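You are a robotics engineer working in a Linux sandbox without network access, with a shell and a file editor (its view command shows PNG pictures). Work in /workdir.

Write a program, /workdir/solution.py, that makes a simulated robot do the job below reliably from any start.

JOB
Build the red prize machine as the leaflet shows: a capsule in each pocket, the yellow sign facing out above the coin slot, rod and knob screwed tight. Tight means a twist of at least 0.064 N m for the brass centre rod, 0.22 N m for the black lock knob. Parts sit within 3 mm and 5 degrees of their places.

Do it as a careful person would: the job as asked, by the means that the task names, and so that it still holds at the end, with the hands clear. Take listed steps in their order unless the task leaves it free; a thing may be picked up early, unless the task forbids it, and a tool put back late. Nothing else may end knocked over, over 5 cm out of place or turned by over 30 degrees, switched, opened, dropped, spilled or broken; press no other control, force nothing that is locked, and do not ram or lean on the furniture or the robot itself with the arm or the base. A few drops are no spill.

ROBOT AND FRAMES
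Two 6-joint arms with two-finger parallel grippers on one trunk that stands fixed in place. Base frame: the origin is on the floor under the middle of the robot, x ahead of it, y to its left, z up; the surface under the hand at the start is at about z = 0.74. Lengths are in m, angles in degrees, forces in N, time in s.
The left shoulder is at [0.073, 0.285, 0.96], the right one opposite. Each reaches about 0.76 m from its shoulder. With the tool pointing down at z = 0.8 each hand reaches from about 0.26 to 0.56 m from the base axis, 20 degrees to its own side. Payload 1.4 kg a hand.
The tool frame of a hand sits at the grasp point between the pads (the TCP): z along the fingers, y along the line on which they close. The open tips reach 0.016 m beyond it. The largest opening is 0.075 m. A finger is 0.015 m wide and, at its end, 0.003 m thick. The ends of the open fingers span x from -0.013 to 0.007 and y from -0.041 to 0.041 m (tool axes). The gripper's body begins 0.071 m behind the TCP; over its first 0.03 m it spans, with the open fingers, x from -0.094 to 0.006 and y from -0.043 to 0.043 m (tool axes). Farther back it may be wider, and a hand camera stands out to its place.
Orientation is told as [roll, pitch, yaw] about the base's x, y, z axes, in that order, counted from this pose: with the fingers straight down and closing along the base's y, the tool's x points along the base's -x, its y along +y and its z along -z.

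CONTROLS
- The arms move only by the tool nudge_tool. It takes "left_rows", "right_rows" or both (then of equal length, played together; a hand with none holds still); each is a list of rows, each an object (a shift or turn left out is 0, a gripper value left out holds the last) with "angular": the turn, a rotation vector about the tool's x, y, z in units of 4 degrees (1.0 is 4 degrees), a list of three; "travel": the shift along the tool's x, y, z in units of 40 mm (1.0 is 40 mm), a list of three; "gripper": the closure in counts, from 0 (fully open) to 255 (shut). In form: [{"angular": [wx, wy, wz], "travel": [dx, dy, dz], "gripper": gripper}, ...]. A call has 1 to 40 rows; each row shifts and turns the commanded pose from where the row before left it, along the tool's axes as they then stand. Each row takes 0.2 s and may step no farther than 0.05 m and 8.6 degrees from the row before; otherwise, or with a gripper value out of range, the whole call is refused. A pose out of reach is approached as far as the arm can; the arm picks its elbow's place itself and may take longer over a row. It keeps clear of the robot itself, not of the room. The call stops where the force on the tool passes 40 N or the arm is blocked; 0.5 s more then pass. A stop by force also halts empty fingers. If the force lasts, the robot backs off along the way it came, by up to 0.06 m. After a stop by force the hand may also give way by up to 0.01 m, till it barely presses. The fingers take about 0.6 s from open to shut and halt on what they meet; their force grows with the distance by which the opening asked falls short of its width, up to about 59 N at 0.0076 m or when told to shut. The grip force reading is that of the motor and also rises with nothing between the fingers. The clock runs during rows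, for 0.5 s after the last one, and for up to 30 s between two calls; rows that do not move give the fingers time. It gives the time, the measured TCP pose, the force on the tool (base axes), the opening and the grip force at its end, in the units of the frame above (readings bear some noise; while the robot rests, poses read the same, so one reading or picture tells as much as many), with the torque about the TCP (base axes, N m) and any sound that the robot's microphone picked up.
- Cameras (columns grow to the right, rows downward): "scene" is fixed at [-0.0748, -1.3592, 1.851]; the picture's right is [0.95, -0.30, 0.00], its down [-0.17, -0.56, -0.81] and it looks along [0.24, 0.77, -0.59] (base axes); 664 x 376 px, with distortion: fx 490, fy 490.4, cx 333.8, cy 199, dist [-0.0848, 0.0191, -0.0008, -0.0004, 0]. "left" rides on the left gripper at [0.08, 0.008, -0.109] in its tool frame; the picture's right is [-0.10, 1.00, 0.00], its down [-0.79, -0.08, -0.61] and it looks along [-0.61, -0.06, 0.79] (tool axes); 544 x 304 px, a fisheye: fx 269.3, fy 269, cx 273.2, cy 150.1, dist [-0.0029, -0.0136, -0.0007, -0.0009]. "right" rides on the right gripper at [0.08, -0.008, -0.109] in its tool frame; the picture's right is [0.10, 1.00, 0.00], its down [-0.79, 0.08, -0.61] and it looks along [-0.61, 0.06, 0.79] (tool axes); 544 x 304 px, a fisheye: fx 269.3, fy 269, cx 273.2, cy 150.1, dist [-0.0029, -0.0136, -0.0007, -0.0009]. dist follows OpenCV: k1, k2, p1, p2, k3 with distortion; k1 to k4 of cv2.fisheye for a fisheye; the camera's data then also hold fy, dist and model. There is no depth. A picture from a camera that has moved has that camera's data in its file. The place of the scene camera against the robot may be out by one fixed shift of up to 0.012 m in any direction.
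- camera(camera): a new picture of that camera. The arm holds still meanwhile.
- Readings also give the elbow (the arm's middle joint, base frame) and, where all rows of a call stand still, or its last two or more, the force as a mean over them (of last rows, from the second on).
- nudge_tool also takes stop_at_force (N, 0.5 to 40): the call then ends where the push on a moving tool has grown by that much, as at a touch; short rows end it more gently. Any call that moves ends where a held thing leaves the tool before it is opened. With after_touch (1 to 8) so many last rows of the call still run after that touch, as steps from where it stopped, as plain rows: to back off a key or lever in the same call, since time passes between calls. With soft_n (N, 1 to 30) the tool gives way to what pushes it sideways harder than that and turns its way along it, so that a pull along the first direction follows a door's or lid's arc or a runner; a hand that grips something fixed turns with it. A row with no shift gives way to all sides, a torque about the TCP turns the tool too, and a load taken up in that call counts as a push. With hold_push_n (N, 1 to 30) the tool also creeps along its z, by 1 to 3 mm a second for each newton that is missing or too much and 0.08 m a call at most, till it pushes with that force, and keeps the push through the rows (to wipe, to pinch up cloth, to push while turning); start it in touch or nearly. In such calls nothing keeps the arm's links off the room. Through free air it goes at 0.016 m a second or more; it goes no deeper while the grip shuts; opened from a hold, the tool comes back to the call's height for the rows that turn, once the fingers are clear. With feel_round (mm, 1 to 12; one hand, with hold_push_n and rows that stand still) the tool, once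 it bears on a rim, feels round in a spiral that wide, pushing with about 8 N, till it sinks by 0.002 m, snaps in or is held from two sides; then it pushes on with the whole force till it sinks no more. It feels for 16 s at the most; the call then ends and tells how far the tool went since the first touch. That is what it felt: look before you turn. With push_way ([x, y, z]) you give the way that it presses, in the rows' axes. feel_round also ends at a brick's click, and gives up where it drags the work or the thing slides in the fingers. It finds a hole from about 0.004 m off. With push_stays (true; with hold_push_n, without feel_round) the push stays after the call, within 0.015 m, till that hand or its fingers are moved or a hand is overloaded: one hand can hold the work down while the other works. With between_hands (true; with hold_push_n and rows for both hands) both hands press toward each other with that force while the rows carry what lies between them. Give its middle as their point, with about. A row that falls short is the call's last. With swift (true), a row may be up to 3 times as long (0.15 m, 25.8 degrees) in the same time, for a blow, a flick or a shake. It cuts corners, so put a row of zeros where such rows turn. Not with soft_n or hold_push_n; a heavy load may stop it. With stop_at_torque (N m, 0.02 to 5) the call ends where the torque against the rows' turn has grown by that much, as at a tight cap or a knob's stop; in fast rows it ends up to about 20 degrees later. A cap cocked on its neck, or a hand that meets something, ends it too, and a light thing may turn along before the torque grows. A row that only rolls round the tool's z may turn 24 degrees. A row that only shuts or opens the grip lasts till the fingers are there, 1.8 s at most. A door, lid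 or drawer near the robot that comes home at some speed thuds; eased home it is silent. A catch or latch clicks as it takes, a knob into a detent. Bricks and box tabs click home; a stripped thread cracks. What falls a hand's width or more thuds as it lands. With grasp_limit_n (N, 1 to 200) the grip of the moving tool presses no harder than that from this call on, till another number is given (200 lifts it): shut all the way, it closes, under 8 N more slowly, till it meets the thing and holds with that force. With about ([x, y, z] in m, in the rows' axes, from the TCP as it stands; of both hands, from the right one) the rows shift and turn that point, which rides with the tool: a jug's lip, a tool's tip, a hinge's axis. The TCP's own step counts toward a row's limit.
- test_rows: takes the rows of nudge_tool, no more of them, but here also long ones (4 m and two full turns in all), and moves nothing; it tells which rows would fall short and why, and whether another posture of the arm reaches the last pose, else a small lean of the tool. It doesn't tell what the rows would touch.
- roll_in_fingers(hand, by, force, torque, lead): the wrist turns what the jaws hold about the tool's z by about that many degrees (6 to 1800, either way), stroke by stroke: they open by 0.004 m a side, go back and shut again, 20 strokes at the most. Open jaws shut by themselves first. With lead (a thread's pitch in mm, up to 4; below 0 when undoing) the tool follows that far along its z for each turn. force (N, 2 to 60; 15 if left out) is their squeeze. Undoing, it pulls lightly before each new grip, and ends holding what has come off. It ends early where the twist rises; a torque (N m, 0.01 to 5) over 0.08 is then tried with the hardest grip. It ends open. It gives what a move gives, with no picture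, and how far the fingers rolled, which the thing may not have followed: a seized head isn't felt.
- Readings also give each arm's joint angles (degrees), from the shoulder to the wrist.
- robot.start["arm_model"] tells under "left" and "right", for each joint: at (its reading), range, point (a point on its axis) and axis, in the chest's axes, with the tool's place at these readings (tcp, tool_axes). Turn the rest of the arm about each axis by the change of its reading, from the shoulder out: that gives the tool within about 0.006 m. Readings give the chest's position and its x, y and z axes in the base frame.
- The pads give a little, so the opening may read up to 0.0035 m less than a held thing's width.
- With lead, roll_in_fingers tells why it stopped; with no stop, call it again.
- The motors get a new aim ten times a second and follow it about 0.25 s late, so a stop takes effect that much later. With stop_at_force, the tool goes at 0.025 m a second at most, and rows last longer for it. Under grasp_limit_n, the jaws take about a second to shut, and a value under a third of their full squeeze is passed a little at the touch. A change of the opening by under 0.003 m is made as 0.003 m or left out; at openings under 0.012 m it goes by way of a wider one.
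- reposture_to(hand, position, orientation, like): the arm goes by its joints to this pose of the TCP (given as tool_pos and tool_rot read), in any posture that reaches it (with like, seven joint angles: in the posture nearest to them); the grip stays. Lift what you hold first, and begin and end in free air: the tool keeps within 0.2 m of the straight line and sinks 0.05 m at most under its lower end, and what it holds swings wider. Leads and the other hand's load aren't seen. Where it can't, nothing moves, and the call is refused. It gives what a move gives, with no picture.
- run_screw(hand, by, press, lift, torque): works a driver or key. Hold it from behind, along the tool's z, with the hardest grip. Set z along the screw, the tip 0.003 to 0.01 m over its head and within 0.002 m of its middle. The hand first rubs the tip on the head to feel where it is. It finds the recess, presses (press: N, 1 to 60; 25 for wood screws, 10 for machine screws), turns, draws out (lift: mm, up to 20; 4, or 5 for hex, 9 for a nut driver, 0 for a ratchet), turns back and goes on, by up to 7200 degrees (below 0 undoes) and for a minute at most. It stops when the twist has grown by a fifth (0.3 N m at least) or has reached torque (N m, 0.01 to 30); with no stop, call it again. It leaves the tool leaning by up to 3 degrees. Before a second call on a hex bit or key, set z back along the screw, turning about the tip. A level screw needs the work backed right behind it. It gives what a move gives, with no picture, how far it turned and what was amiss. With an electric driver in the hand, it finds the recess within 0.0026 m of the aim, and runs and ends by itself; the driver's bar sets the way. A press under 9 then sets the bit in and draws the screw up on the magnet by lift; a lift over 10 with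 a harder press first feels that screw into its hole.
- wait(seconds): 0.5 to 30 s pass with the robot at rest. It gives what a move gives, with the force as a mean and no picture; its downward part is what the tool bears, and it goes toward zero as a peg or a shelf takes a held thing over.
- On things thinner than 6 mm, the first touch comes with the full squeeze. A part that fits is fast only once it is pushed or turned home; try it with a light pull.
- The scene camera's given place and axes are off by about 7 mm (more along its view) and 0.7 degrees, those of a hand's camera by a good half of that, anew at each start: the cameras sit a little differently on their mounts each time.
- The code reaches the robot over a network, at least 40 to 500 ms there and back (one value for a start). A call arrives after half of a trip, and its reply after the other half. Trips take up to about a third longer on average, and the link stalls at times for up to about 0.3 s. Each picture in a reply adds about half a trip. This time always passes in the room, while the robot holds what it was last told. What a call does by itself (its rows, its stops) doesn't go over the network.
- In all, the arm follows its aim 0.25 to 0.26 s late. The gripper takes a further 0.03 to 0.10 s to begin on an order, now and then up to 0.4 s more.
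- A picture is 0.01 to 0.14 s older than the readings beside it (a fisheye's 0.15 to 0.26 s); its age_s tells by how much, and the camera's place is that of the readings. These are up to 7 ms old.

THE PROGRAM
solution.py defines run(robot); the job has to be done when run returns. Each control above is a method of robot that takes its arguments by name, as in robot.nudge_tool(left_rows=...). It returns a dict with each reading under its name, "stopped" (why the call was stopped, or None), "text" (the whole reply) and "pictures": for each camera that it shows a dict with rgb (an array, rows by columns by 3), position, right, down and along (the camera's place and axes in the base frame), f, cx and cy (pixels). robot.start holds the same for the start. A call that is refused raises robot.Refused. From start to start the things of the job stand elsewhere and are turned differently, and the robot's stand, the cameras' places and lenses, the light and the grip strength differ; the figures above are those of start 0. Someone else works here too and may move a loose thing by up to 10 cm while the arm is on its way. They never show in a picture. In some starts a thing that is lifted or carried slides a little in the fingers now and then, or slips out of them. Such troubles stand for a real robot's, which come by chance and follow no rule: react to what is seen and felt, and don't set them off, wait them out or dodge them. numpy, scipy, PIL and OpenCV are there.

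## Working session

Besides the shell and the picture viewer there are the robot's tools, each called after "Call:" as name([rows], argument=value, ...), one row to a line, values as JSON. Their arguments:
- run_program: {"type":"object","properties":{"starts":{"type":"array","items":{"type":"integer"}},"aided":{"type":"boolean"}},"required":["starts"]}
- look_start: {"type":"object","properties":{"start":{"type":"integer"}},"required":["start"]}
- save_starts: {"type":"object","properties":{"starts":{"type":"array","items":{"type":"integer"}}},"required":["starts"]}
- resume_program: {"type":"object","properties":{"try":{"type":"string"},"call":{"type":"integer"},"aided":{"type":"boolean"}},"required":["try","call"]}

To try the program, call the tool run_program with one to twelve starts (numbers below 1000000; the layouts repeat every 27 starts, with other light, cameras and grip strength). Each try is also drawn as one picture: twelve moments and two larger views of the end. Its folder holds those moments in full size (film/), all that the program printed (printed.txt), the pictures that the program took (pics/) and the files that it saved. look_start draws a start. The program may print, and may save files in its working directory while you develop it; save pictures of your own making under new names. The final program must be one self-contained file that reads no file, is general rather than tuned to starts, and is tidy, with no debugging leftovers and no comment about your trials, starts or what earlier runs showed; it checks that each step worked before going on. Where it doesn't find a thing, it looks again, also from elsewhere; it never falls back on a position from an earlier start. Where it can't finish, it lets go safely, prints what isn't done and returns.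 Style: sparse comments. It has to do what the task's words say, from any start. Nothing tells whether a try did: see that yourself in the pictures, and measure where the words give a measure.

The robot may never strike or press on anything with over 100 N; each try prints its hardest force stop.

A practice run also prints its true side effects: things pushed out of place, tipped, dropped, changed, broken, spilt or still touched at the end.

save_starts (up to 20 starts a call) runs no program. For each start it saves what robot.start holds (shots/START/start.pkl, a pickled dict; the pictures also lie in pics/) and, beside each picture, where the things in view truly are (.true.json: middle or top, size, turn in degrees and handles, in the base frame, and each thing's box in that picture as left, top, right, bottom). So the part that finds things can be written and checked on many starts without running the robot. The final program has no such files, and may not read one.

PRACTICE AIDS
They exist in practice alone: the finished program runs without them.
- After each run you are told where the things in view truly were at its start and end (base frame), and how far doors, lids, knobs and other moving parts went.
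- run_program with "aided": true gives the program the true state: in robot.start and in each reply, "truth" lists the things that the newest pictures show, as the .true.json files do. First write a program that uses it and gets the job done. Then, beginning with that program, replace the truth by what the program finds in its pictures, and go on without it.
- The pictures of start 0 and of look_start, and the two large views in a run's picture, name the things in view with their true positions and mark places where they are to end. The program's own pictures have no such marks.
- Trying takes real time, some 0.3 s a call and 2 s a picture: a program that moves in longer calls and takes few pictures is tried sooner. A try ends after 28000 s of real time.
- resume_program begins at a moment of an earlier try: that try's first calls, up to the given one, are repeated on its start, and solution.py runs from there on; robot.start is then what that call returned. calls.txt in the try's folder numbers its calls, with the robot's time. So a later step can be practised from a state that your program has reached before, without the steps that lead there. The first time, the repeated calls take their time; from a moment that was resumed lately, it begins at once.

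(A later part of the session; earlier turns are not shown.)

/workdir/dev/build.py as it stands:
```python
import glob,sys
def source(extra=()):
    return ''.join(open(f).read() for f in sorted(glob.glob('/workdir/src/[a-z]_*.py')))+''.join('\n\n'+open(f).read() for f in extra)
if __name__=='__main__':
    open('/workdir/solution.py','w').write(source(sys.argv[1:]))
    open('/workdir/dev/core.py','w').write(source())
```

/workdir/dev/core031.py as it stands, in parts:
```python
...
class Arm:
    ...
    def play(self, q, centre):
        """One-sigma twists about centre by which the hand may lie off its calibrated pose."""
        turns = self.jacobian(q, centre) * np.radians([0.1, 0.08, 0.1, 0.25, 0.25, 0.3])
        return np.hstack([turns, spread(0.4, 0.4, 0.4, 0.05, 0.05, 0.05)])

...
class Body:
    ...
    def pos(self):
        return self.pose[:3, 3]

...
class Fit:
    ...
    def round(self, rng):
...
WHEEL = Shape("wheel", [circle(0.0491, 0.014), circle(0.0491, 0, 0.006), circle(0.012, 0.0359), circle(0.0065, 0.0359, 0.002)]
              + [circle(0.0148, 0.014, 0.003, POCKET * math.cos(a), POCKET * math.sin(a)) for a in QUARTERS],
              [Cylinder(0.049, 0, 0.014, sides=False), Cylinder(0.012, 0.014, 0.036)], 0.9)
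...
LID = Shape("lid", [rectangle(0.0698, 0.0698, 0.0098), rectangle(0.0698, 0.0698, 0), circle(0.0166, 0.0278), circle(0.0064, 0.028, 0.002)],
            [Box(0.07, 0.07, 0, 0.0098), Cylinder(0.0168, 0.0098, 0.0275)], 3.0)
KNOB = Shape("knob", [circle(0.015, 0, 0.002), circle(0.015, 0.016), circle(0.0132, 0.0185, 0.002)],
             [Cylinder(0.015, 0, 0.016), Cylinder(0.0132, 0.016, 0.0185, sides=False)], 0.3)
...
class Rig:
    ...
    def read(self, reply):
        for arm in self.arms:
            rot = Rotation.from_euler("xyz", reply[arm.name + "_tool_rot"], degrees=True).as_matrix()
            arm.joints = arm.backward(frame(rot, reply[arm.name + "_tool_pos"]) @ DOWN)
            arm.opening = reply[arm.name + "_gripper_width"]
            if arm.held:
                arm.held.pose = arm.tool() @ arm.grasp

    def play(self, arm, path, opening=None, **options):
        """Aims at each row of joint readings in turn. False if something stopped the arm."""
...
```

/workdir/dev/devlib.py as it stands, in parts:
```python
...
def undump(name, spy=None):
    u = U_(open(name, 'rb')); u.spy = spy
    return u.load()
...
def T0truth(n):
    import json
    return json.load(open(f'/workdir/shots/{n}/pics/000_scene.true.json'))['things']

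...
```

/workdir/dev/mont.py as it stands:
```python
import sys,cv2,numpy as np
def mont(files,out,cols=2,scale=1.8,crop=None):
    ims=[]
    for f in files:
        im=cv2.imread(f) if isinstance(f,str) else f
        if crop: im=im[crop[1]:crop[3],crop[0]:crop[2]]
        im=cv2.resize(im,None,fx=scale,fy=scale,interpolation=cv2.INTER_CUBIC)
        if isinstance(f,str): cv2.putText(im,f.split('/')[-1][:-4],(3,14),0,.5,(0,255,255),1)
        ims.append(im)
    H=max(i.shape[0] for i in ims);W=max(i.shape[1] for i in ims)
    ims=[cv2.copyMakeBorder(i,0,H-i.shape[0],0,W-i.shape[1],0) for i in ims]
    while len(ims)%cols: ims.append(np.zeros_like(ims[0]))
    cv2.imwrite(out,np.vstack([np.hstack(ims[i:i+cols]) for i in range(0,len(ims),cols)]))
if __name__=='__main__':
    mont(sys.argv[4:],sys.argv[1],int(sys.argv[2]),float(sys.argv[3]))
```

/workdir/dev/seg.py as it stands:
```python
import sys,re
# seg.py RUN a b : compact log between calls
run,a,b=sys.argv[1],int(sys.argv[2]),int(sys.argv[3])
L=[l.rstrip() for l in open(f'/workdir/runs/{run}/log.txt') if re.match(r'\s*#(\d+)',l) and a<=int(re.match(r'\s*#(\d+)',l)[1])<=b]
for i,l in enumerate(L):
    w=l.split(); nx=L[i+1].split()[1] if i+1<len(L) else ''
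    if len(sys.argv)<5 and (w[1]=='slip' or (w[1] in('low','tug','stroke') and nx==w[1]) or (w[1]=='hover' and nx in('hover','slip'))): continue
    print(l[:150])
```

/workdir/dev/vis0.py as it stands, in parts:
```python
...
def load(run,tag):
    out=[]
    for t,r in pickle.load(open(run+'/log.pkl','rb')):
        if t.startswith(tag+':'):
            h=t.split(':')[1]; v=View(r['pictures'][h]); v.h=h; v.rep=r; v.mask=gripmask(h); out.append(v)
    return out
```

View /tmp/a.png

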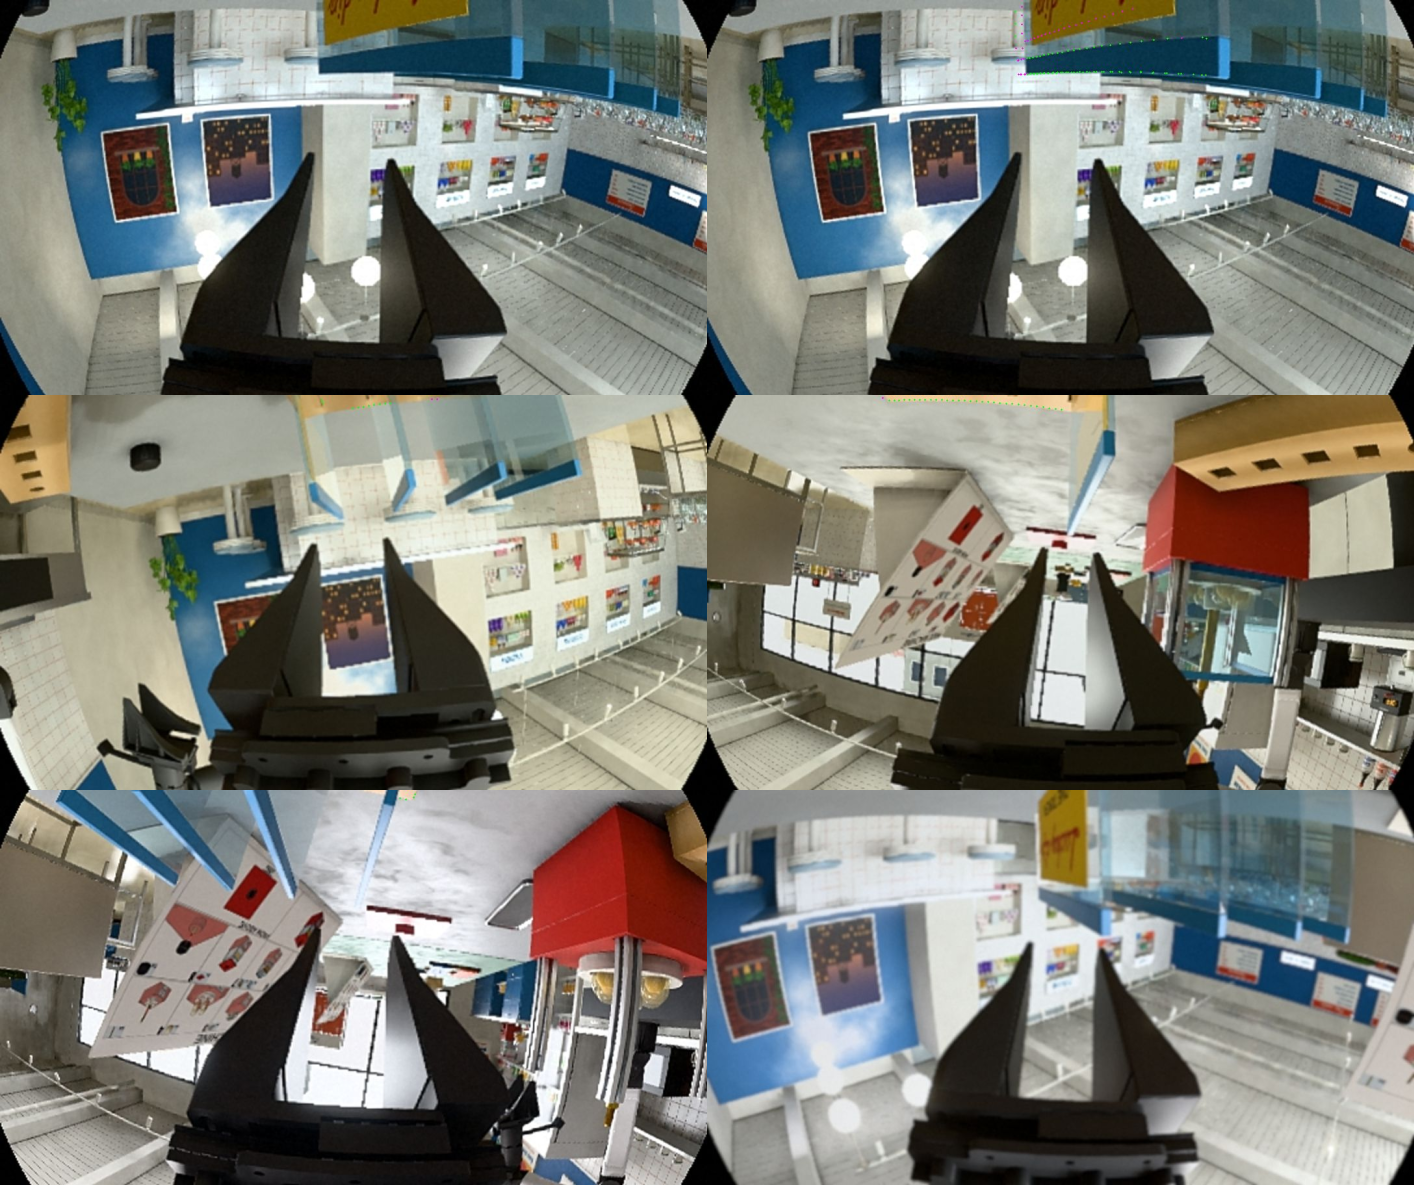

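```bash
cd /workdir && python3 - <<'E'
import cv2,sys
import numpy as np
F=['031_start69/f1053_confirm','031_start69/f1060_confirm','031_start64/f0732_confirm','031_start64/f0739_confirm']
ims=[cv2.imread(f'/workdir/runs/{f}.jpg')[:260,440:720] for f in F]
a=np.hstack(ims); b=cv2.imread('/workdir/runs/031_start69/f0576_holder.jpg')[:400]
b=cv2.copyMakeBorder(b,0,0,0,a.shape[1]-b.shape[1],0)
cv2.imwrite('/tmp/a.png',cv2.resize(np.vstack([a,b]),None,fx=1.3,fy=1.3))
E
grep -h "holder\|confirm" runs/031_*/log.txt | python3 -c "
import sys,collections,numpy as np,re
D=collections.defaultdict(list)
for l in sys.stdin:
    m=re.match(r'#\d+ (\w+ [a-z ]+) ([\d.]+)/(\d+)',l); D[m[1]].append((float(m[2]),int(m[3])))
for k,v in sorted(D.items()): v=np.array(v); print(k,len(v),np.percentile(v[:,0],[0,5,25,50]).round(2),np.percentile(v[:,1],[0,5,25,50]).round())
"; grep -n "def blueness" -A14 src/c_wfind.py; grep "spot" runs/031_start69/log.txt | head -12
```

```text
confirm base 32 [0.23 0.83 0.85 0.87] [ 40. 129. 152. 166.]
confirm capsule 97 [0.42 0.47 0.56 0.6 ] [48. 53. 63. 69.]
confirm knob 25 [0.75 0.77 0.86 0.87] [77. 80. 85. 89.]
confirm lid 16 [0.8  0.82 0.85 0.89] [133. 134. 154. 166.]
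confirm pane 79 [0.   0.53 0.72 0.81] [ 0. 60. 72. 89.]
confirm post 104 [0.14 0.26 0.78 0.84] [ 15.  40.  96. 119.]
confirm rod 24 [0.72 0.73 0.79 0.81] [42. 57. 62. 74.]
confirm sign pane 371 [0.05 0.32 0.57 0.73] [  2.  20.  70. 120.]
confirm wheel 30 [0.84 0.85 0.88 0.9 ] [213. 219. 230. 238.]
holder capsule tray 97 [0.5  0.56 0.6  0.65] [102. 136. 168. 204.]
holder pane rack 438 [0.   0.   0.54 0.82] [ 0.  0.  4. 85.]
holder post rack 128 [0.5  0.7  0.79 0.84] [128. 153. 212. 305.]
15:def blueness(rgb):
16-    r, _, b = np.moveaxis(rgb, -1, 0)
17-    return np.clip(((b - r) / (b + 25) - 0.2) / 0.15, 0, 1)
18-
19-
20-def yellowness(rgb):
21-    _, g, b = np.moveaxis(rgb, -1, 0)
22-    return np.clip(((g - b) / (g + 25) - 0.2) / 0.15, 0, 1)
23-
24-
25-def table_grid(step, x=(0.18, 0.86), y=(-0.62, 0.62)):
26-    xs, ys = np.meshgrid(np.arange(*x, step), np.arange(*y, step), indexing="ij")
27-    return np.stack([xs, ys, np.full(xs.shape, TABLE)], -1)
28-
29-
#49 spot 0.83 lid 0.93/258 0.94/227 0.94/217 0.95/262
#49 spot 0.74 wheel 0.96/288 0.96/287 0.95/219 0.94/194
#49 spot 0.62 knob 0.87/92 0.88/94 0.88/64 0.86/91
#49 spot 0.70 capsule tray 0.81/421 0.72/454 0.70/438 0.77/465
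#49 spot 0.99 post rack 0.86/715 0.82/704 0.88/745 0.82/619
#49 spot 1.17 pane rack 0.96/127 0.85/112 0.89/125 0.79/127
```

View /tmp/a.png

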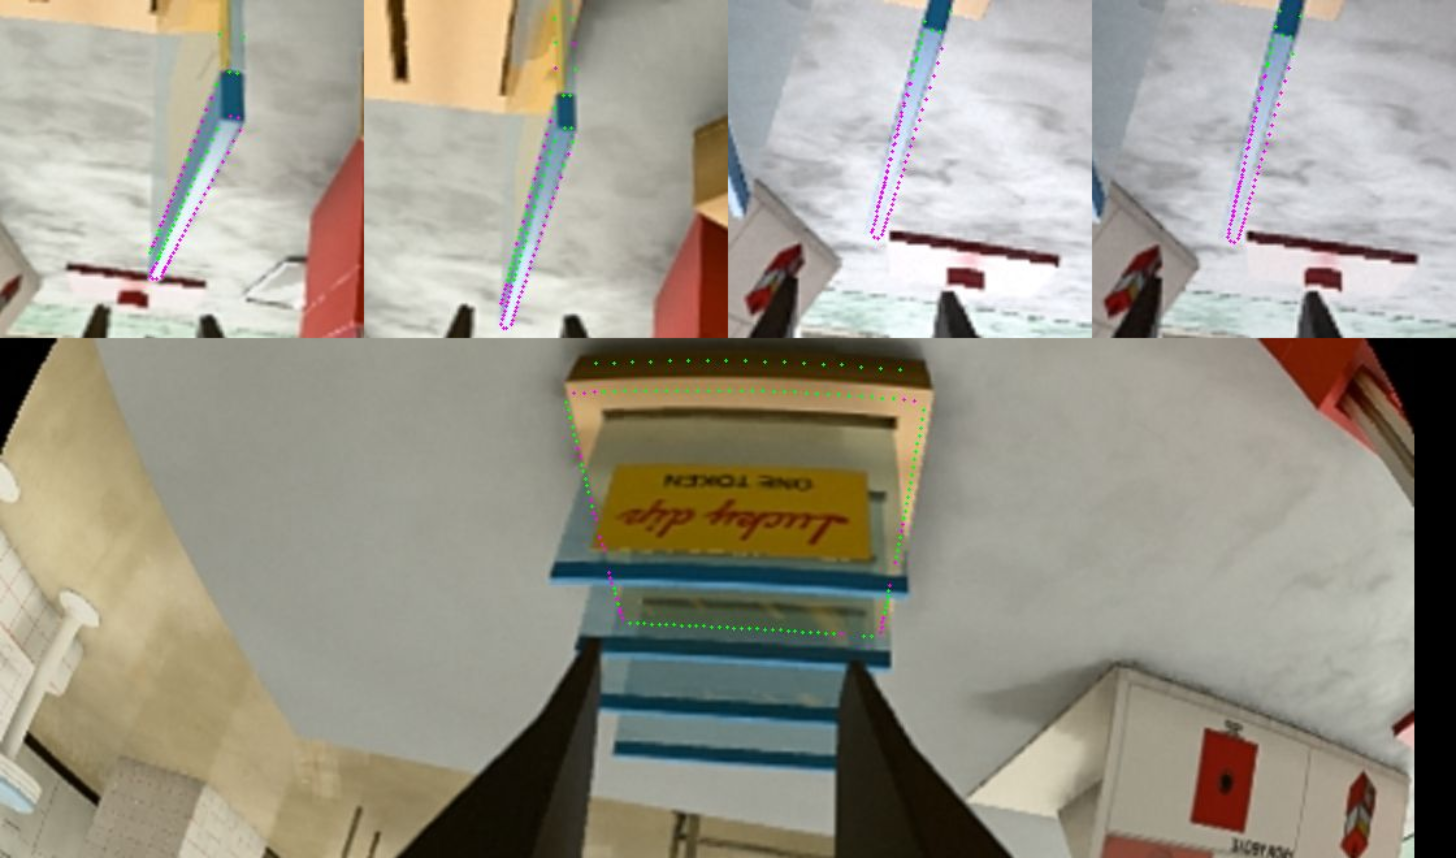

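```bash
cd /workdir && python3 dev/seg.py 031_start69 535 569; echo; python3 dev/seg.py 031_start69 800 828 | cut -c1-100; echo == 72; python3 dev/seg.py 031_start72 722 762 | cut -c1-120; echo == 80;  python3 dev/seg.py 031_start80 825 856 | cut -c1-120; echo == 73; grep "spot" runs/031_start73/log.txt | head; python3 dev/seg.py 031_start73 745 762
```

```text
#536 hover post 0.85/92 0.85/83 -0.3 -0.1 27.1 0.2 0.3 0.0 err 0.1 0.0 -0.8 tilt 0
#539 low -3.0 -0.4 -0.3 0.2 0.1 0.2 0.0
#544 inspect post 0.86/146 0.80/135 -0.8 0.1 0.6 0.1 0.2 0.9 err 0.4 -0.4 -0.3 tilt 0
#544 wide post 0.86/146 0.80/135 -0.9 0.2 0.6 0.1 0.2 0.8 err 0.4 -0.3 -0.3 tilt 0
#547 holder pane rack 0.82/116
#547 confirm sign pane 0.82/163 err 12.9 2.0 -0.2 tilt 3
#549 confirm knob 0.89/94
#549 fetch knob right tilt 10
#553 confirm knob 0.81/85
#563 low -3.0 1.0 -1.2 -0.5 -0.2 -0.2 -0.0
#568 holder pane rack 0.67/107
#568 confirm sign pane 0.57/113 err 15.6 3.2 -0.5 tilt 3
#568 drag pane rack left tilt 60: 4 of 13

#801 holder pane rack 0.82/117
#801 confirm sign pane 0.59/118 err 13.3 4.7 -0.1 tilt 3
#801 drag pane rack left tilt 60: 3 of 13
#806 holder pane rack 0.00/0
#806 confirm sign pane 0.45/31 err 10.0 4.4 0.1 tilt 3
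#806 trouble the sign pane is not under the hand
#809 holder pane rack 0.70/80
#809 confirm sign pane 0.84/166 err 6.1 2.9 0.0 tilt 3
#809 drag pane rack left tilt 60: 3 of 13
#816 holder pane rack 0.00/0
#816 confirm sign pane 0.54/34 err 3.9 2.7 -0.0 tilt 3
#816 trouble the sign pane is not under the hand
#819 holder pane rack 0.87/108
#819 confirm sign pane 0.85/167 err 4.7 2.0 0.0 tilt 3
#819 drag pane rack left tilt 60: 3 of 12
#824 holder pane rack 0.82/4
#824 confirm sign pane 0.61/29 err 3.9 1.9 0.0 tilt 3
#824 trouble the sign pane is not under the hand
#827 holder pane rack 0.89/129
#827 confirm sign pane 0.79/158 err 1.8 2.3 0.0 tilt 3
#827 drag pane rack right tilt 20: 10 of 12
== 72
#736 hover pane 0.63/11 0.82/148 -0.7 -0.6 99.6 -0.3 0.3 0.3 err 0.7 -0.1 0.4 tilt 1
#741 low -3.0 -0.1 -0.4 -0.6 -0.4 -0.4 -0.1
#746 inspect pane 0.00/0 0.31/21 -0.0 -0.2 -0.6 0.1 -0.0 0.0 err 0.6 0.5 0.6 tilt 0
#746 wide pane 0.00/0 0.30/21 0.0 0.1 -1.4 -0.0 0.0 -0.1 err 1.0 0.4 1.4 tilt 0
#749 inspect pane 0.24/20 0.41/57 0.4 -0.6 -0.3 0.2 0.2 0.1 err 0.2 -0.1 0.3 tilt 0
#749 wide pane 0.23/20 0.41/57 0.7 -1.0 -0.3 -0.0 0.0 0.1 err -0.0 -0.3 0.3 tilt 0
#753 inspect pane 0.52/62 0.28/32 -0.3 -0.4 -0.9 -0.0 -0.1 0.2 err 0.6 0.8 0.9 tilt 0
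#753 wide pane 0.60/89 0.29/33 -2.2 -0.7 -0.8 -0.1 -0.0 0.4 err 0.4 2.6 0.8 tilt 0
#757 inspect pane 0.58/73 0.01/0 -0.0 -0.3 -0.6 -0.0 0.1 0.3 err 0.6 0.4 0.6 tilt 0
#757 wide pane 0.58/73 0.01/0 -0.0 -0.5 -0.6 -0.1 0.1 0.3 err 0.5 0.4 0.6 tilt 0
#761 trouble the pane is not in its place
== 80
#826 hover sign pane 0.68/17 0.69/177 0.4 -0.1 106.2 -0.1 -0.0 -0.0 err 1.4 1.3 -0.2 tilt 0
#834 low -3.0 -0.1 -0.5 0.0 -0.0 0.2 -0.3
#839 inspect sign pane 0.49/39 0.46/83 1.1 0.1 -0.5 -0.1 -0.1 -0.0 err -0.2 0.9 0.5 tilt 0
#839 wide sign pane 0.52/41 0.46/83 1.8 0.4 -0.4 0.1 -0.0 -0.0 err -1.0 0.7 0.4 tilt 0
#843 inspect sign pane 0.45/87 0.45/94 1.4 1.1 0.6 0.5 0.1 -0.1 err -0.7 0.4 -0.6 tilt 0
#843 wide sign pane 0.45/87 0.45/95 2.1 1.3 0.6 0.5 -0.1 -0.1 err -1.2 0.2 -0.6 tilt 0
#847 inspect sign pane 0.50/92 0.00/0 0.3 -0.7 -0.5 -0.0 -0.2 0.1 err 0.7 1.7 0.5 tilt 0
#847 wide sign pane 0.51/91 0.00/0 0.0 -1.4 -1.4 0.0 -0.2 0.1 err 0.9 2.6 1.4 tilt 0
#851 inspect sign pane 0.50/91 0.02/1 0.4 -0.4 -0.8 -0.0 0.1 -0.0 err 0.4 1.5 0.8 tilt 0
#851 wide sign pane 0.50/89 0.02/1 0.6 -0.8 -1.3 -0.0 0.0 0.1 err 0.3 1.9 1.3 tilt 0
#855 trouble the sign pane is not in its place
== 73
#55 spot 0.92 lid 0.94/207 0.92/205 0.92/177 0.95/262
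#55 spot 0.65 wheel 0.95/287 0.94/248 0.93/186 0.90/236
#55 spot 0.55 knob 0.81/80 0.25/25 0.81/81 0.78/79
#55 spot 0.92 capsule tray 0.58/378 0.67/414 0.64/365 0.65/327
#55 spot 1.08 post rack 0.79/437 0.84/405 0.77/598 0.87/269
#55 spot 1.23 pane rack 0.86/139 0.91/126 0.83/137 0.88/122
#746 hover lid 0.95/170 0.94/178 0.1 -0.4 44.6 -0.1 0.1 -0.2 err -0.3 0.6 -1.4 tilt 0
#752 low -11.0 0.1 -0.9 1.4 -0.5 -0.5 -0.0
#757 inspect lid 0.84/161 0.91/216 0.5 -0.3 1.2 -0.1 0.1 -0.1 err 0.1 -0.2 -0.9 tilt 0
#757 wide lid 0.85/162 0.91/216 0.5 -0.4 1.3 -0.1 0.1 -0.1 err 0.1 -0.4 -1.0 tilt 0
#760 confirm knob 0.87/93 err -0.7 -3.6 -0.2 tilt 0
#760 trouble no hold on the knob brings it to its place
#762 confirm knob 0.86/88 err 0.2 -5.1 -0.2 tilt 0
#762 trouble no hold on the knob brings it to its place
```

```bash
cd /workdir && python3 dev/seg.py 031_start68 50 80 | cut -c1-110; n=$(grep -m1 "fetch post" runs/031_start68/log.txt | cut -d' ' -f1 | tr -d '#'); python3 dev/seg.py 031_start68 $((n-1)) $((n+60)) v| cut -c1-120
```

```text
#59 spot 0.68 lid 0.97/269 0.86/189 0.90/215 0.89/110
#59 spot 0.57 wheel 0.91/272 0.93/274 0.88/263 0.92/279
#59 spot 0.57 knob 0.88/94 0.84/90 0.88/95 0.85/91
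#59 spot 0.94 capsule tray 0.71/376 0.58/358 0.67/392 0.76/445
#59 spot 0.83 post rack 0.94/379 0.90/644 0.76/500 0.77/632
#59 spot 1.13 pane rack 0.89/146 0.82/105 0.93/137 0.81/76
#59 front [ 0.   -3.89  6.74 -2.81]
#61 confirm base 0.94/132 err 0.0 0.0 0.0 tilt 0
#61 drag base right tilt 10: 9 of 9
#64 confirm base 0.88/141 err 0.0 0.0 0.0 tilt 0
#72 trouble the fingers missed the base
#74 base base 0.29/62 err -0.0 0.0 0.0 tilt 0
#74 base base 0.95/154 err 0.0 0.0 0.0 tilt 0
#411 holder post rack 0.84/468
#411 confirm post 0.82/131 err -2.2 0.7 0.3 tilt 0
#411 fetch post right tilt 20
#415 holder post rack 0.85/223
#415 confirm post 0.88/111 err -1.1 -0.1 0.3 tilt 0
#427 slip 80(-0) 65(5) 67(11) 64(13) 60(19) 45(26)
#427 hover post 0.97/102 0.85/71 12.0 0.0 48.1 0.1 -0.1 -0.5 err 0.0 0.2 0.2 tilt 0
#434 hover post 0.91/93 0.84/70 1.6 4.0 31.0 0.5 -0.0 0.2 err -1.0 -0.6 0.3 tilt 0
#440 hover post 0.92/94 0.84/70 1.9 2.6 30.8 0.3 -0.5 0.1 err -0.1 -0.4 0.5 tilt 0
#446 hover post 0.95/94 0.85/71 2.6 2.5 30.6 0.3 -0.5 0.0 err -0.3 -0.1 -0.3 tilt 0
#447 low 21.6 2.3 1.5 25.1 0.2 -0.4 -0.0
#448 low 12.6 2.9 3.9 23.9 0.7 -0.9 0.0
#452 slip 76(-0) 75(5) 70(10) 67(14) 56(20) 49(26)
#452 hover post 0.98/100 0.82/70 2.9 3.1 55.1 0.5 -0.6 -0.1 err -1.0 -0.4 0.2 tilt 1
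#459 hover post 0.96/98 0.87/72 3.5 2.6 31.1 0.2 -0.5 -0.0 err -0.1 0.0 0.2 tilt 0
#465 hover post 0.95/96 0.84/71 2.8 3.8 31.9 0.7 -0.5 0.0 err -0.5 -0.4 -0.5 tilt 1
#471 hover post 0.97/97 0.84/71 1.7 1.2 29.9 0.1 -0.2 0.0 err -0.4 -0.4 0.4 tilt 0
```

```bash
cd /workdir && cat dev/drift.py; python3 - <<'E'
import pickle,numpy as np
np.set_printoptions(suppress=True,precision=2,linewidth=200)
P=pickle.load(open('/workdir/runs/031_start68/play.pkl','rb'))
for p in P:
    if p[1]=='right' and (62<=p[0]<=72 or 384<=p[0]<=433): print(p[0],'aim-q',np.degrees(p[2]-p[4]),'lag',np.degrees(p[3]),'q',np.degrees(p[4]).round(0),'%.1f'%(p[-1]*1e3))
E
grep "^  #" runs/031_start68/log.txt | head -8
```

```text
exec(open('/workdir/dev/ol.py').read())
import re
for run in sys.argv[1:]:
  for d in sorted(glob.glob(f'/workdir/runs/{run}*')):
    P=list(plays(d.split('/')[-1]).values()); L=open(d+'/log.txt').read()
    stops=[int(x) for x in re.findall(r'\n  #(\d+) nudge',L)]
    for name in ('right',):
        a=Arm(name); Q=[p for p in P if p[1]==name]; st=[p[0] for p in Q if p[0] in stops]
        conf=[int(x) for x in re.findall(r'\n#(\d+) (?:confirm|inspect|base)',L)]
        for lo,hi in zip([0]+st,st+[9999]):
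            S=[p for p in Q if lo<p[0]<hi and (p[7]>0.07 or p[0]+1 in conf) and np.isfinite(p[4]).all()]
            if len(S)<12: continue
            A=[];b=[]
            for p in S:
                T=a.forward(p[2]); c=T[:3,3]; tw=twist_between(T,a.forward(p[4])); W=np.diag([1,1,1,.1,.1,.1])
                M=np.eye(6); M[:3,3:]=-skew(c-[0.42,-0.1,0.92])
                A.append(W@M); b.append(W@tw)
            A=np.vstack(A);b=np.concatenate(b); x=np.linalg.lstsq(A,b,rcond=None)[0]
            print(d.split('/')[-1],name,lo,hi,len(S),x*MMDEG,'rms %.1f -> %.1f'%(1e3*np.sqrt((b**2).mean()),1e3*np.std(b-A@x)))
62 aim-q [-0.12 -0.23 -0.16 -0.22  0.31  0.19] lag [0. 0. 0. 0. 0. 0.] q [36. 37. 79. 52. 96. 38.] 42.0
63 aim-q [-0.16  0.11  0.1  -0.13  0.01 -0.13] lag [0. 0. 0. 0. 0. 0.] q [36. 36. 79. 52. 96. 39.] 42.0
65 aim-q [-0.19  0.31  0.22 -0.26  0.07 -0.08] lag [0. 0. 0. 0. 0. 0.] q [36. 37. 81. 48. 96. 39.] 42.0
66 aim-q [-0.14 -0.03  0.38 -0.43  0.12 -0.1 ] lag [0. 0. 0. 0. 0. 0.] q [36. 38. 81. 48. 96. 39.] 42.0
67 aim-q [-0.02 -0.01 -0.16 -0.16  0.13 -0.07] lag [-0.1  -0.02  0.27 -0.3   0.08 -0.07] q [35. 38. 82. 47. 96. 39.] 42.0
68 aim-q [-0.06  0.    0.   -0.1   0.2  -0.1 ] lag [-0.04 -0.01 -0.03 -0.2   0.12 -0.07] q [35. 38. 82. 48. 96. 39.] 42.0
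69 aim-q [-0.11 -0.03  0.07 -0.21  0.08 -0.26] lag [-0.04 -0.01 -0.03 -0.2   0.12 -0.07] q [35. 38. 82. 48. 96. 39.] 0.0
70 aim-q [-0.08  0.02  0.05 -0.17  0.13 -0.08] lag [-0.04 -0.01 -0.03 -0.2   0.12 -0.07] q [35. 38. 81. 48. 96. 39.] 0.0
71 aim-q [-0.07 -0.01  0.12 -0.22  0.11 -0.17] lag [-0.04 -0.01 -0.03 -0.2   0.12 -0.07] q [35. 38. 81. 48. 96. 39.] 42.3
72 aim-q [-0.01 -0.66 -0.01 -0.2   0.16 -0.04] lag [-0.04 -0.01 -0.03 -0.2   0.12 -0.07] q [35. 37. 78. 52. 96. 39.] 42.3
384 aim-q [-0.86 -0.3   2.85 -2.39  0.22 -0.5 ] lag [-0.76 -0.29  2.83 -2.34  0.32 -0.5 ] q [ 38.  19.  95.  65. 101. 112.] 10.9
385 aim-q [-0.91 -0.22  2.77 -2.3   0.19 -0.53] lag [-0.76 -0.29  2.83 -2.34  0.32 -0.5 ] q [ 38.  19.  95.  65. 101. 112.] 28.0
386 aim-q [-0.69 -0.18  2.98 -2.27  0.24 -0.54] lag [-0.76 -0.29  2.83 -2.34  0.32 -0.5 ] q [ 41.  18.  95.  55.  82. -54.] 28.0
387 aim-q [-0.97 -0.34  3.05 -2.53  0.22 -0.65] lag [-0.76 -0.29  2.83 -2.34  0.32 -0.5 ] q [ 41.  18.  95.  56.  82. -54.] 28.0
388 aim-q [-0.96 -0.35  3.06 -2.6   0.28 -0.63] lag [-0.76 -0.29  2.83 -2.34  0.32 -0.5 ] q [ 41.  18.  95.  56.  82. -54.] 10.9
389 aim-q [-0.88  0.08  2.62  6.33  0.7  49.04] lag [-0.76 -0.29  2.83 -2.34  0.32 -0.5 ] q [ 38.  18.  96.  56. 100.  63.] 10.9
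390 aim-q [-0.39  0.4   1.71 -1.22  0.56 -0.3 ] lag [-0.76 -0.29  2.83 -2.34  0.32 -0.5 ] q [ 37.  18.  97.  55. 100.  63.] 10.9
391 aim-q [-0.44  0.49  0.63 -0.82  0.16 -0.35] lag [-0.76 -0.29  2.83 -2.34  0.32 -0.5 ] q [ 38.  18.  98.  55. 100.  63.] 28.0
392 aim-q [-0.18  0.33  0.14  0.44  0.41  0.31] lag [-0.76 -0.29  2.83 -2.34  0.32 -0.5 ] q [ 37.  17. 100.  52. 100.  62.] 28.0
393 aim-q [-0.52 -0.73  2.78 -2.6  -0.04 -0.31] lag [-0.76 -0.29  2.83 -2.34  0.32 -0.5 ] q [ 37.  18.  98.  55. 101.  63.] 28.0
394 aim-q [-0.45 -0.79  2.53 -2.62 -0.09 -0.34] lag [-0.6  -0.6   2.8  -2.52  0.07 -0.37] q [ 37.  18.  98.  55. 101.  63.] 28.0
395 aim-q [-0.47 -0.63  2.81 -2.74 -0.06 -0.19] lag [-0.5  -0.74  2.61 -2.59 -0.04 -0.35] q [ 38.  18.  98.  55. 100.  63.] 28.0
396 aim-q [-0.31 -0.85  2.8  -2.4  -0.22 -0.45] lag [-0.5  -0.74  2.61 -2.59 -0.04 -0.35] q [ 41.  19.  96.  55.  82. -54.] 28.0
397 aim-q [-0.42 -0.81  2.96 -2.84 -0.04 -0.43] lag [-0.5  -0.74  2.61 -2.59 -0.04 -0.35] q [ 41.  19.  95.  55.  81. -54.] 28.0
398 aim-q [-0.52 -0.92  3.12 -3.24  0.08 -0.57] lag [-0.5  -0.74  2.61 -2.59 -0.04 -0.35] q [ 41.  19.  95.  56.  81. -54.] 10.9
399 aim-q [ -3.68  -0.56   2.81   6.99  18.64 161.36] lag [-0.5  -0.74  2.61 -2.59 -0.04 -0.35] q [ 41.  19.  95.  55.  82. -49.] 10.9
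400 aim-q [-0.42  0.06  1.42 -1.42 -0.04 -0.42] lag [-0.5  -0.74  2.61 -2.59 -0.04 -0.35] q [ 41.  18.  96.  54.  82. -49.] 10.9
401 aim-q [-0.43  0.09  0.37 -0.51 -0.22 -0.49] lag [-0.5  -0.74  2.61 -2.59 -0.04 -0.35] q [ 41.  18.  97.  53.  82. -49.] 28.0
402 aim-q [-0.06 -0.02 -0.06 -0.07 -0.31  0.38] lag [-0.5  -0.74  2.61 -2.59 -0.04 -0.35] q [ 40.  17. 100.  51.  82. -50.] 28.0
403 aim-q [-0.38 -0.94  2.66 -2.65  0.14 -0.39] lag [-0.5  -0.74  2.61 -2.59 -0.04 -0.35] q [ 41.  18.  97.  53.  82. -49.] 28.0
404 aim-q [-0.71 -0.56  2.66 -2.96  0.09 -0.45] lag [-0.5  -0.74  2.61 -2.59 -0.04 -0.35] q [ 40.  18.  96.  51.  87. -15.] 28.0
405 aim-q [-0.42 -0.75  2.63 -2.63  0.07 -0.27] lag [-0.5  -0.74  2.61 -2.59 -0.04 -0.35] q [ 40.  18.  96.  51.  87. -15.] 28.0
406 aim-q [-0.42 -0.75  2.63 -2.63  0.07 -0.27] lag [-0.5  -0.74  2.61 -2.59 -0.04 -0.35] q [ 40.  18.  96.  51.  87. -15.] 28.0
407 aim-q [-0.38 -1.37  3.68 -2.83  0.02 -0.35] lag [-0.5  -0.74  2.61 -2.59 -0.04 -0.35] q [ 40.  18.  77.  70.  87. -15.] 28.0
410 aim-q [-0.78  0.12  2.37 -2.9   0.4  -0.65] lag [-0.5  -0.74  2.61 -2.59 -0.04 -0.35] q [ 15.  18. 107.  77.  96. -85.] 28.0
412 aim-q [-1.34 -0.25  2.51 -3.47 -0.45 -1.04] lag [-0.5  -0.74  2.61 -2.59 -0.04 -0.35] q [ -2.  -9. 130.  48. 110.  72.] 28.0
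413 aim-q [-1.16 -0.13  2.21 -3.2  -0.42 -1.02] lag [-0.5  -0.74  2.61 -2.59 -0.04 -0.35] q [ -2.  -9. 130.  48. 110.  72.] 28.0
414 aim-q [-1.04 -0.19  2.28 -3.29 -0.48 -0.9 ] lag [-0.96 -0.31  2.33 -3.   -0.31 -0.82] q [ -3.  -9. 130.  48. 109.  72.] 28.0
416 aim-q [-0.81  1.2   1.76 -3.75 -0.51 -0.95] lag [-0.96 -0.31  2.33 -3.   -0.31 -0.82] q [ -3.  -2. 141.  29. 110.  72.] 28.0
417 aim-q [-0.74  0.84  1.87 -3.72 -0.32 -0.6 ] lag [-0.96 -0.31  2.33 -3.   -0.31 -0.82] q [ -3.  -1. 141.  29. 109.  72.] 28.0
418 aim-q [-1.01  1.    1.69 -3.75 -0.51 -0.75] lag [-0.81  0.5   2.01 -3.   -0.32 -0.67] q [ -2.  -0. 141.  29. 110.  72.] 28.0
419 aim-q [-0.98  0.97  1.72 -3.67 -0.55 -0.86] lag [-0.95  0.85  1.79 -3.   -0.45 -0.72] q [ -3.  -0. 141.  28. 109.  72.] 28.0
420 aim-q [-1.02  0.93  1.61 -3.51 -0.64 -1.07] lag [-0.97  0.94  1.74 -3.   -0.52 -0.82] q [ -3.   0. 141.  28. 109.  72.] 28.0
421 aim-q [-1.12  0.89  1.66 -3.46 -0.63 -1.15] lag [-1.    0.93  1.65 -3.   -0.61 -0.99] q [ -2.   0. 141.  28. 109.  72.] 13.4
422 aim-q [-1.22 -0.41  2.19 -3.24 -0.74 -1.37] lag [-1.    0.93  1.65 -3.   -0.61 -0.99] q [ -3.  -6. 131.  46. 109.  72.] 13.4
423 aim-q [-0.03 -0.85  3.46 -2.79 -0.01 -0.4 ] lag [-1.    0.93  1.65 -3.   -0.61 -0.99] q [ 41.  32.  73.  56. 104.  44.] 13.4
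428 aim-q [ 0.02 -1.76  4.35 -3.73  0.03 -0.12] lag [-1.    0.93  1.65 -3.   -0.61 -0.99] q [ 41.  33.  76.  53. 103.  44.] 13.4
429 aim-q [-0.17 -1.21  4.02 -3.28 -0.07 -0.47] lag [-1.    0.93  1.65 -3.   -0.61 -0.99] q [ 41.  32.  77.  51. 104.  44.] 13.4
430 aim-q [-0.2  -1.43  3.48 -3.03  0.23 -0.21] lag [-0.42 -0.57  3.   -3.   -0.23 -0.63] q [ 42.  31.  79.  51. 104.  44.] 13.4
431 aim-q [-0.19 -1.49  3.54 -3.08  0.03 -0.42] lag [-0.26 -1.17  3.   -3.    0.09 -0.33] q [ 42.  30.  79.  51. 104.  45.] 13.4
432 aim-q [-0.23 -1.57  3.87 -3.18  0.23 -0.1 ] lag [-0.21 -1.39  3.   -3.    0.04 -0.39] q [ 42.  30.  79.  51. 104.  44.] 13.4
  #389 nudge_tool stopped in row 18 (right hand): the torque grew by the amount asked
  #399 nudge_tool stopped in row 4 (right hand): the torque grew by the amount asked
```

```bash
cd /workdir && python3 - <<'E'
import pickle,numpy as np,glob,re
np.set_printoptions(suppress=True,precision=1,linewidth=200)
for d in sorted(glob.glob('/workdir/runs/031*')):
    P=[p for p in pickle.load(open(d+'/play.pkl','rb')) if p[1]=='right']
    L=open(d+'/log.txt').read(); st=[int(x) for x in re.findall(r'\n#(\d+) stroke',L)]
    ck=[int(x) for x in re.findall(r'\[ck \w+ call (\d+)',L)]
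    at=lambda n:np.degrees([p for p in P if p[0]<=n][-1][3])
    print(d[-2:],at(st[0]),at(st[5]),at(st[10]),'|',*['%.1f'%np.abs(at(n)).max() for n in ck])
P=[p for p in pickle.load(open('/workdir/runs/031_start68/play.pkl','rb')) if p[1]=='right']
for p in P:
    if 345<=p[0]<=362: print(p[0],'aim-q',np.degrees(p[2]-p[4]),'lag',np.degrees(p[3]),'q',np.degrees(p[4]).round(0),'%.1f'%(p[-1]*1e3))
E
```

```text
59 [-0.2  0.7 -0.8  0.1 -0.3  0.3] [-0.4  0.7 -0.8 -0.1 -0.3  0.2] [-0.4  0.8 -0.5 -0.3 -0.1 -0.2] | 0.5 0.5 1.1 0.8 0.6 1.2 1.2 1.5 1.5
62 [-0.3  0.1 -0.1  0.1  0.2  0.3] [-0.3  0.1 -0.1  0.1  0.2  0.3] [-0.5 -0.1  0.   0.  -0.1  0.2] | 0.5 0.5 0.5 0.5 0.6 2.3 2.3 2.3 2.3
64 [-0.5 -0.2 -0.1  0.3 -0.1 -0.3] [-0.5 -0.2 -0.1  0.3 -0.1 -0.3] [-0.6 -0.3  0.4 -0.   0.1 -0.6] | 0.3 0.3 0.3 0.7 0.6 1.5 1.5 1.6 1.6
66 [-0.2 -0.   0.7 -1.  -0.1 -0.1] [-0.2  0.   0.3 -0.7 -0.  -0.1] [-0.2  0.2 -0.3 -0.2  0.  -0.3] | 0.0 0.2 0.6 0.9 0.8
68 [-0.1  0.3 -0.2 -0.   0.1 -0. ] [-0.3  0.   1.1 -1.1  0.2 -0.1] [-0.7 -0.2  2.4 -2.1  0.2 -0.5] | 0.2 0.2 0.3 2.6
69 [0. 0. 0. 0. 0. 0.] [-0.  -0.  -0.5  0.5 -0.1 -0.1] [ 0.2 -0.1 -1.5  1.3  0.1  0.3] | 0.0 0.0 0.0 2.2 1.4
70 [ 0.1  0.1 -0.7  0.3  0.1  0.2] [-0.  -0.  -0.8  0.6  0.  -0. ] [-0.3 -0.3 -1.1  1.1 -0.1 -0.3] | 0.2 0.2 0.4 1.4 2.1 2.8 2.8 2.2 2.2
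72 [ 0.2  0.  -0.2  0.2  0.1  0.3] [ 0.2  0.  -0.2  0.2  0.1  0.3] [ 0.1  0.  -0.8  0.6 -0.   0.2] | 0.2 0.5 0.5 0.8 1.8
73 [ 0.  -0.3  0.6 -0.3 -0.   0.1] [ 0.1  0.  -0.   0.  -0.2  0.2] [ 0.  -0.3  0.5 -0.4 -0.2  0.3] | 0.0 0.0 0.0 0.5 0.5 0.7 0.7
74 [-0.1 -0.1 -0.5  0.4 -0.1  0. ] [-0.1 -0.2 -0.3  0.4  0.1 -0.2] [-0.  -0.4  0.   0.3  0.1 -0.2] | 0.2 0.2 0.2 0.4 0.1 0.9 0.9 1.2 1.2
76 [-0.1  0.1 -0.5  0.5 -0.3 -0.3] [-0.2 -0.2  0.   0.4 -0.4 -0.2] [-0.4 -0.  -0.4  0.9 -0.5 -0.6] | 0.0 0.0 0.3 0.7 0.7 0.8 0.8 1.7 1.7
80 [ 0.1 -0.1 -0.8  0.6  0.6  0.2] [ 0.1 -0.1 -0.8  0.6  0.6  0.2] [ 0.1 -0.4 -0.5  0.6  0.6 -0. ] | 0.4 0.7 0.6 0.6 1.1 1.4 1.4 1.1 1.1
345 aim-q [-0.4 -0.1  1.2 -1.4  0.2 -0.1] lag [-0.3  0.   1.1 -1.1  0.2 -0.1] q [ 38.  18.  94.  66. 101. 112.] 28.0
346 aim-q [-0.3  0.2  1.3 -1.3  0.1 -0.3] lag [-0.3  0.   1.1 -1.1  0.2 -0.1] q [ 41.  18.  95.  56.  82. -54.] 28.0
347 aim-q [-0.4 -0.1  1.7 -1.6  0.3 -0.3] lag [-0.3  0.   1.1 -1.1  0.2 -0.1] q [ 41.  18.  94.  57.  81. -54.] 28.0
348 aim-q [-0.5 -0.2  1.7 -1.5  0.2 -0.3] lag [-0.4 -0.1  1.5 -1.5  0.3 -0.3] q [ 41.  18.  95.  56.  82. -54.] 28.0
349 aim-q [-0.5 -0.1  1.6 -1.6  0.3 -0.3] lag [-0.4 -0.1  1.5 -1.5  0.3 -0.3] q [ 41.  18.  95.  56.  81. -54.] 10.9
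350 aim-q [-0.5  0.1  1.5 -1.7 -0.   0.1] lag [-0.4 -0.1  1.5 -1.5  0.3 -0.3] q [ 38.  19.  95.  66. 101. 112.] 10.9
351 aim-q [-0.4 -0.   1.5 -1.4  0.3 -0.3] lag [-0.4 -0.1  1.5 -1.5  0.3 -0.3] q [ 38.  18.  95.  66. 101. 112.] 10.9
352 aim-q [-0.4 -0.   1.5 -1.4  0.3 -0.3] lag [-0.4 -0.1  1.5 -1.5  0.3 -0.3] q [ 38.  18.  95.  66. 101. 112.] 28.0
353 aim-q [-0.3  0.1  1.5 -1.2  0.2 -0.6] lag [-0.4 -0.1  1.5 -1.5  0.3 -0.3] q [ 41.  18.  95.  56.  82. -53.] 28.0
354 aim-q [-0.5  0.   1.7 -1.6  0.2 -0.2] lag [-0.4 -0.1  1.5 -1.5  0.3 -0.3] q [ 41.  18.  95.  56.  82. -54.] 28.0
355 aim-q [-0.6  0.   1.8 -1.8  0.2 -0.3] lag [-0.4 -0.1  1.5 -1.5  0.3 -0.3] q [ 41.  18.  95.  56.  82. -54.] 10.9
356 aim-q [-0.4  0.2  1.7 -1.9  0.2  0. ] lag [-0.4 -0.1  1.5 -1.5  0.3 -0.3] q [ 38.  18.  95.  66. 101. 112.] 10.9
357 aim-q [-0.4 -0.1  1.6 -1.5  0.2 -0.2] lag [-0.4 -0.1  1.5 -1.5  0.3 -0.3] q [ 38.  18.  95.  66. 101. 112.] 10.9
358 aim-q [-0.4 -0.1  1.6 -1.7  0.2 -0.2] lag [-0.4 -0.1  1.5 -1.5  0.3 -0.3] q [ 38.  18.  95.  66. 101. 112.] 28.0
359 aim-q [-0.3 -0.1  1.9 -1.6  0.1 -0.6] lag [-0.4 -0.1  1.5 -1.5  0.3 -0.3] q [ 41.  18.  95.  56.  82. -53.] 28.0
360 aim-q [-0.5 -0.1  2.1 -2.   0.4 -0.2] lag [-0.4 -0.1  1.5 -1.5  0.3 -0.3] q [ 41.  18.  95.  56.  81. -54.] 28.0
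361 aim-q [-0.5 -0.1  2.  -2.1  0.4 -0.3] lag [-0.4 -0.1  1.5 -1.5  0.3 -0.3] q [ 41.  18.  95.  56.  81. -54.] 10.9
362 aim-q [-0.2 -0.1  2.1 -2.3  0.4  0.2] lag [-0.4 -0.1  1.5 -1.5  0.3 -0.3] q [ 38.  19.  94.  66. 101. 112.] 10.9
```

```bash
cd /workdir && python3 - <<'E'
CORE='/workdir/dev/core031.py'
exec(open('/workdir/dev/ol.py').read())
seen={}
for f in sorted(glob.glob('/workdir/runs/0[23]*/ck_prepare.pkl')):
    s=int(f.split('start')[1].split('/')[0])
    try: n,r=undump(f)
    except Exception as e: continue
    out=[]
    for sh in (KNOB,WHEEL,LID):
        b=[b for b in r.room.bodies if b.shape is sh]
        if b: out.append('%s (%.0f,%.0f) r=%.0f'%(sh.name,*b[0].pos[:2]*1e3,1e3*min(np.linalg.norm((b[0].pos-a.foot)[:2]) for a in r.arms)))
    seen[s%27]=out
for k in sorted(seen): print(k,*seen[k])
for n in range(27):
    T=T0truth(n); print(n,*['%s %.0f'%(t['name'].split()[-1],1e3*min(np.hypot(t['centre'][0]-.06,t['centre'][1]-y) for y in (.3,-.3))) for t in T if any(k in t['name'] for k in ('lid','wheel','knob'))],end=' | ')
E
```

```text
0 knob (529,-382) r=476 wheel (542,64) r=537 lid (508,368) r=454
1 knob (625,-491) r=597 wheel (509,154) r=472 lid (577,307) r=517
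2 knob (569,-383) r=516 wheel (570,166) r=527 lid (609,361) r=552
3 knob (546,-182) r=500 wheel (623,13) r=632 lid (611,265) r=552
4 knob (647,-115) r=615 wheel (576,127) r=545 lid (535,458) r=500
5 knob (331,-222) r=282 wheel (360,80) r=372 lid (619,102) r=593
6 knob (640,-394) r=588 wheel (595,-32) r=599 lid (543,364) r=488
7 knob (489,-389) r=438 wheel (656,88) r=632 lid (607,343) r=548
8 knob (360,80) r=372 wheel (447,129) r=423 lid (631,289) r=571
9 knob (447,-430) r=409 wheel (563,165) r=521 lid (539,323) r=479
10 knob (500,-260) r=442 wheel (341,170) r=310 lid (601,300) r=541
11 knob (499,-373) r=445 wheel (460,-220) r=408 lid (596,108) r=569
12 knob (460,-520) r=456 wheel (560,-460) r=525 lid (699,235) r=642
13 knob (331,-274) r=272 wheel (588,116) r=559 lid (489,408) r=442
14 knob (504,-183) r=459 wheel (435,114) r=419 lid (479,291) r=419
15 knob (485,-281) r=425 wheel (574,278) r=514 lid (567,453) r=530
16 knob (498,-515) r=488 wheel (452,122) r=431 lid (498,287) r=438
17 knob (427,-230) r=374 wheel (547,84) r=533 lid (602,290) r=542
18 knob (470,-423) r=428 wheel (650,-31) r=648 lid (617,420) r=570
19 knob (775,-185) r=724 wheel (535,123) r=507 lid (549,346) r=491
20 knob (537,-361) r=480 wheel (557,110) r=532 lid (471,401) r=423
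21 knob (503,-408) r=456 wheel (528,203) r=478 lid (500,482) r=476
22 knob (424,-479) r=406 wheel (537,147) r=501 lid (502,372) r=448
26 knob (346,-237) r=293 wheel (340,-320) r=281 lid (586,280) r=527
0 wheel 531 lid 447 | 1 wheel 469 lid 516 | 2 wheel 527 lid 554 | 3 wheel 632 lid 552 | 4 wheel 548 lid 505 | 5 wheel 379 lid 602 | 6 wheel 600 lid 492 | 7 wheel 637 lid 554 | 8 wheel 414 lid 559 | 9 wheel 523 lid 481 | 10 wheel 310 lid 540 | 11 wheel 438 lid 574 | 12 wheel 473 lid 643 | 13 wheel 561 lid 446 | 14 wheel 427 lid 428 | 15 wheel 525 lid 540 | 16 wheel 426 lid 435 | 17 wheel 528 lid 537 | 18 wheel 653 lid 572 | 19 wheel 511 lid 497 | 20 wheel 533 lid 426 | 21 wheel 479 lid 477 | 22 wheel 502 lid 450 | 23 wheel 535 lid 502 | 24 wheel 283 lid 482 | 25 wheel 501 lid 484 | 26 wheel 405 lid 528 | 
```

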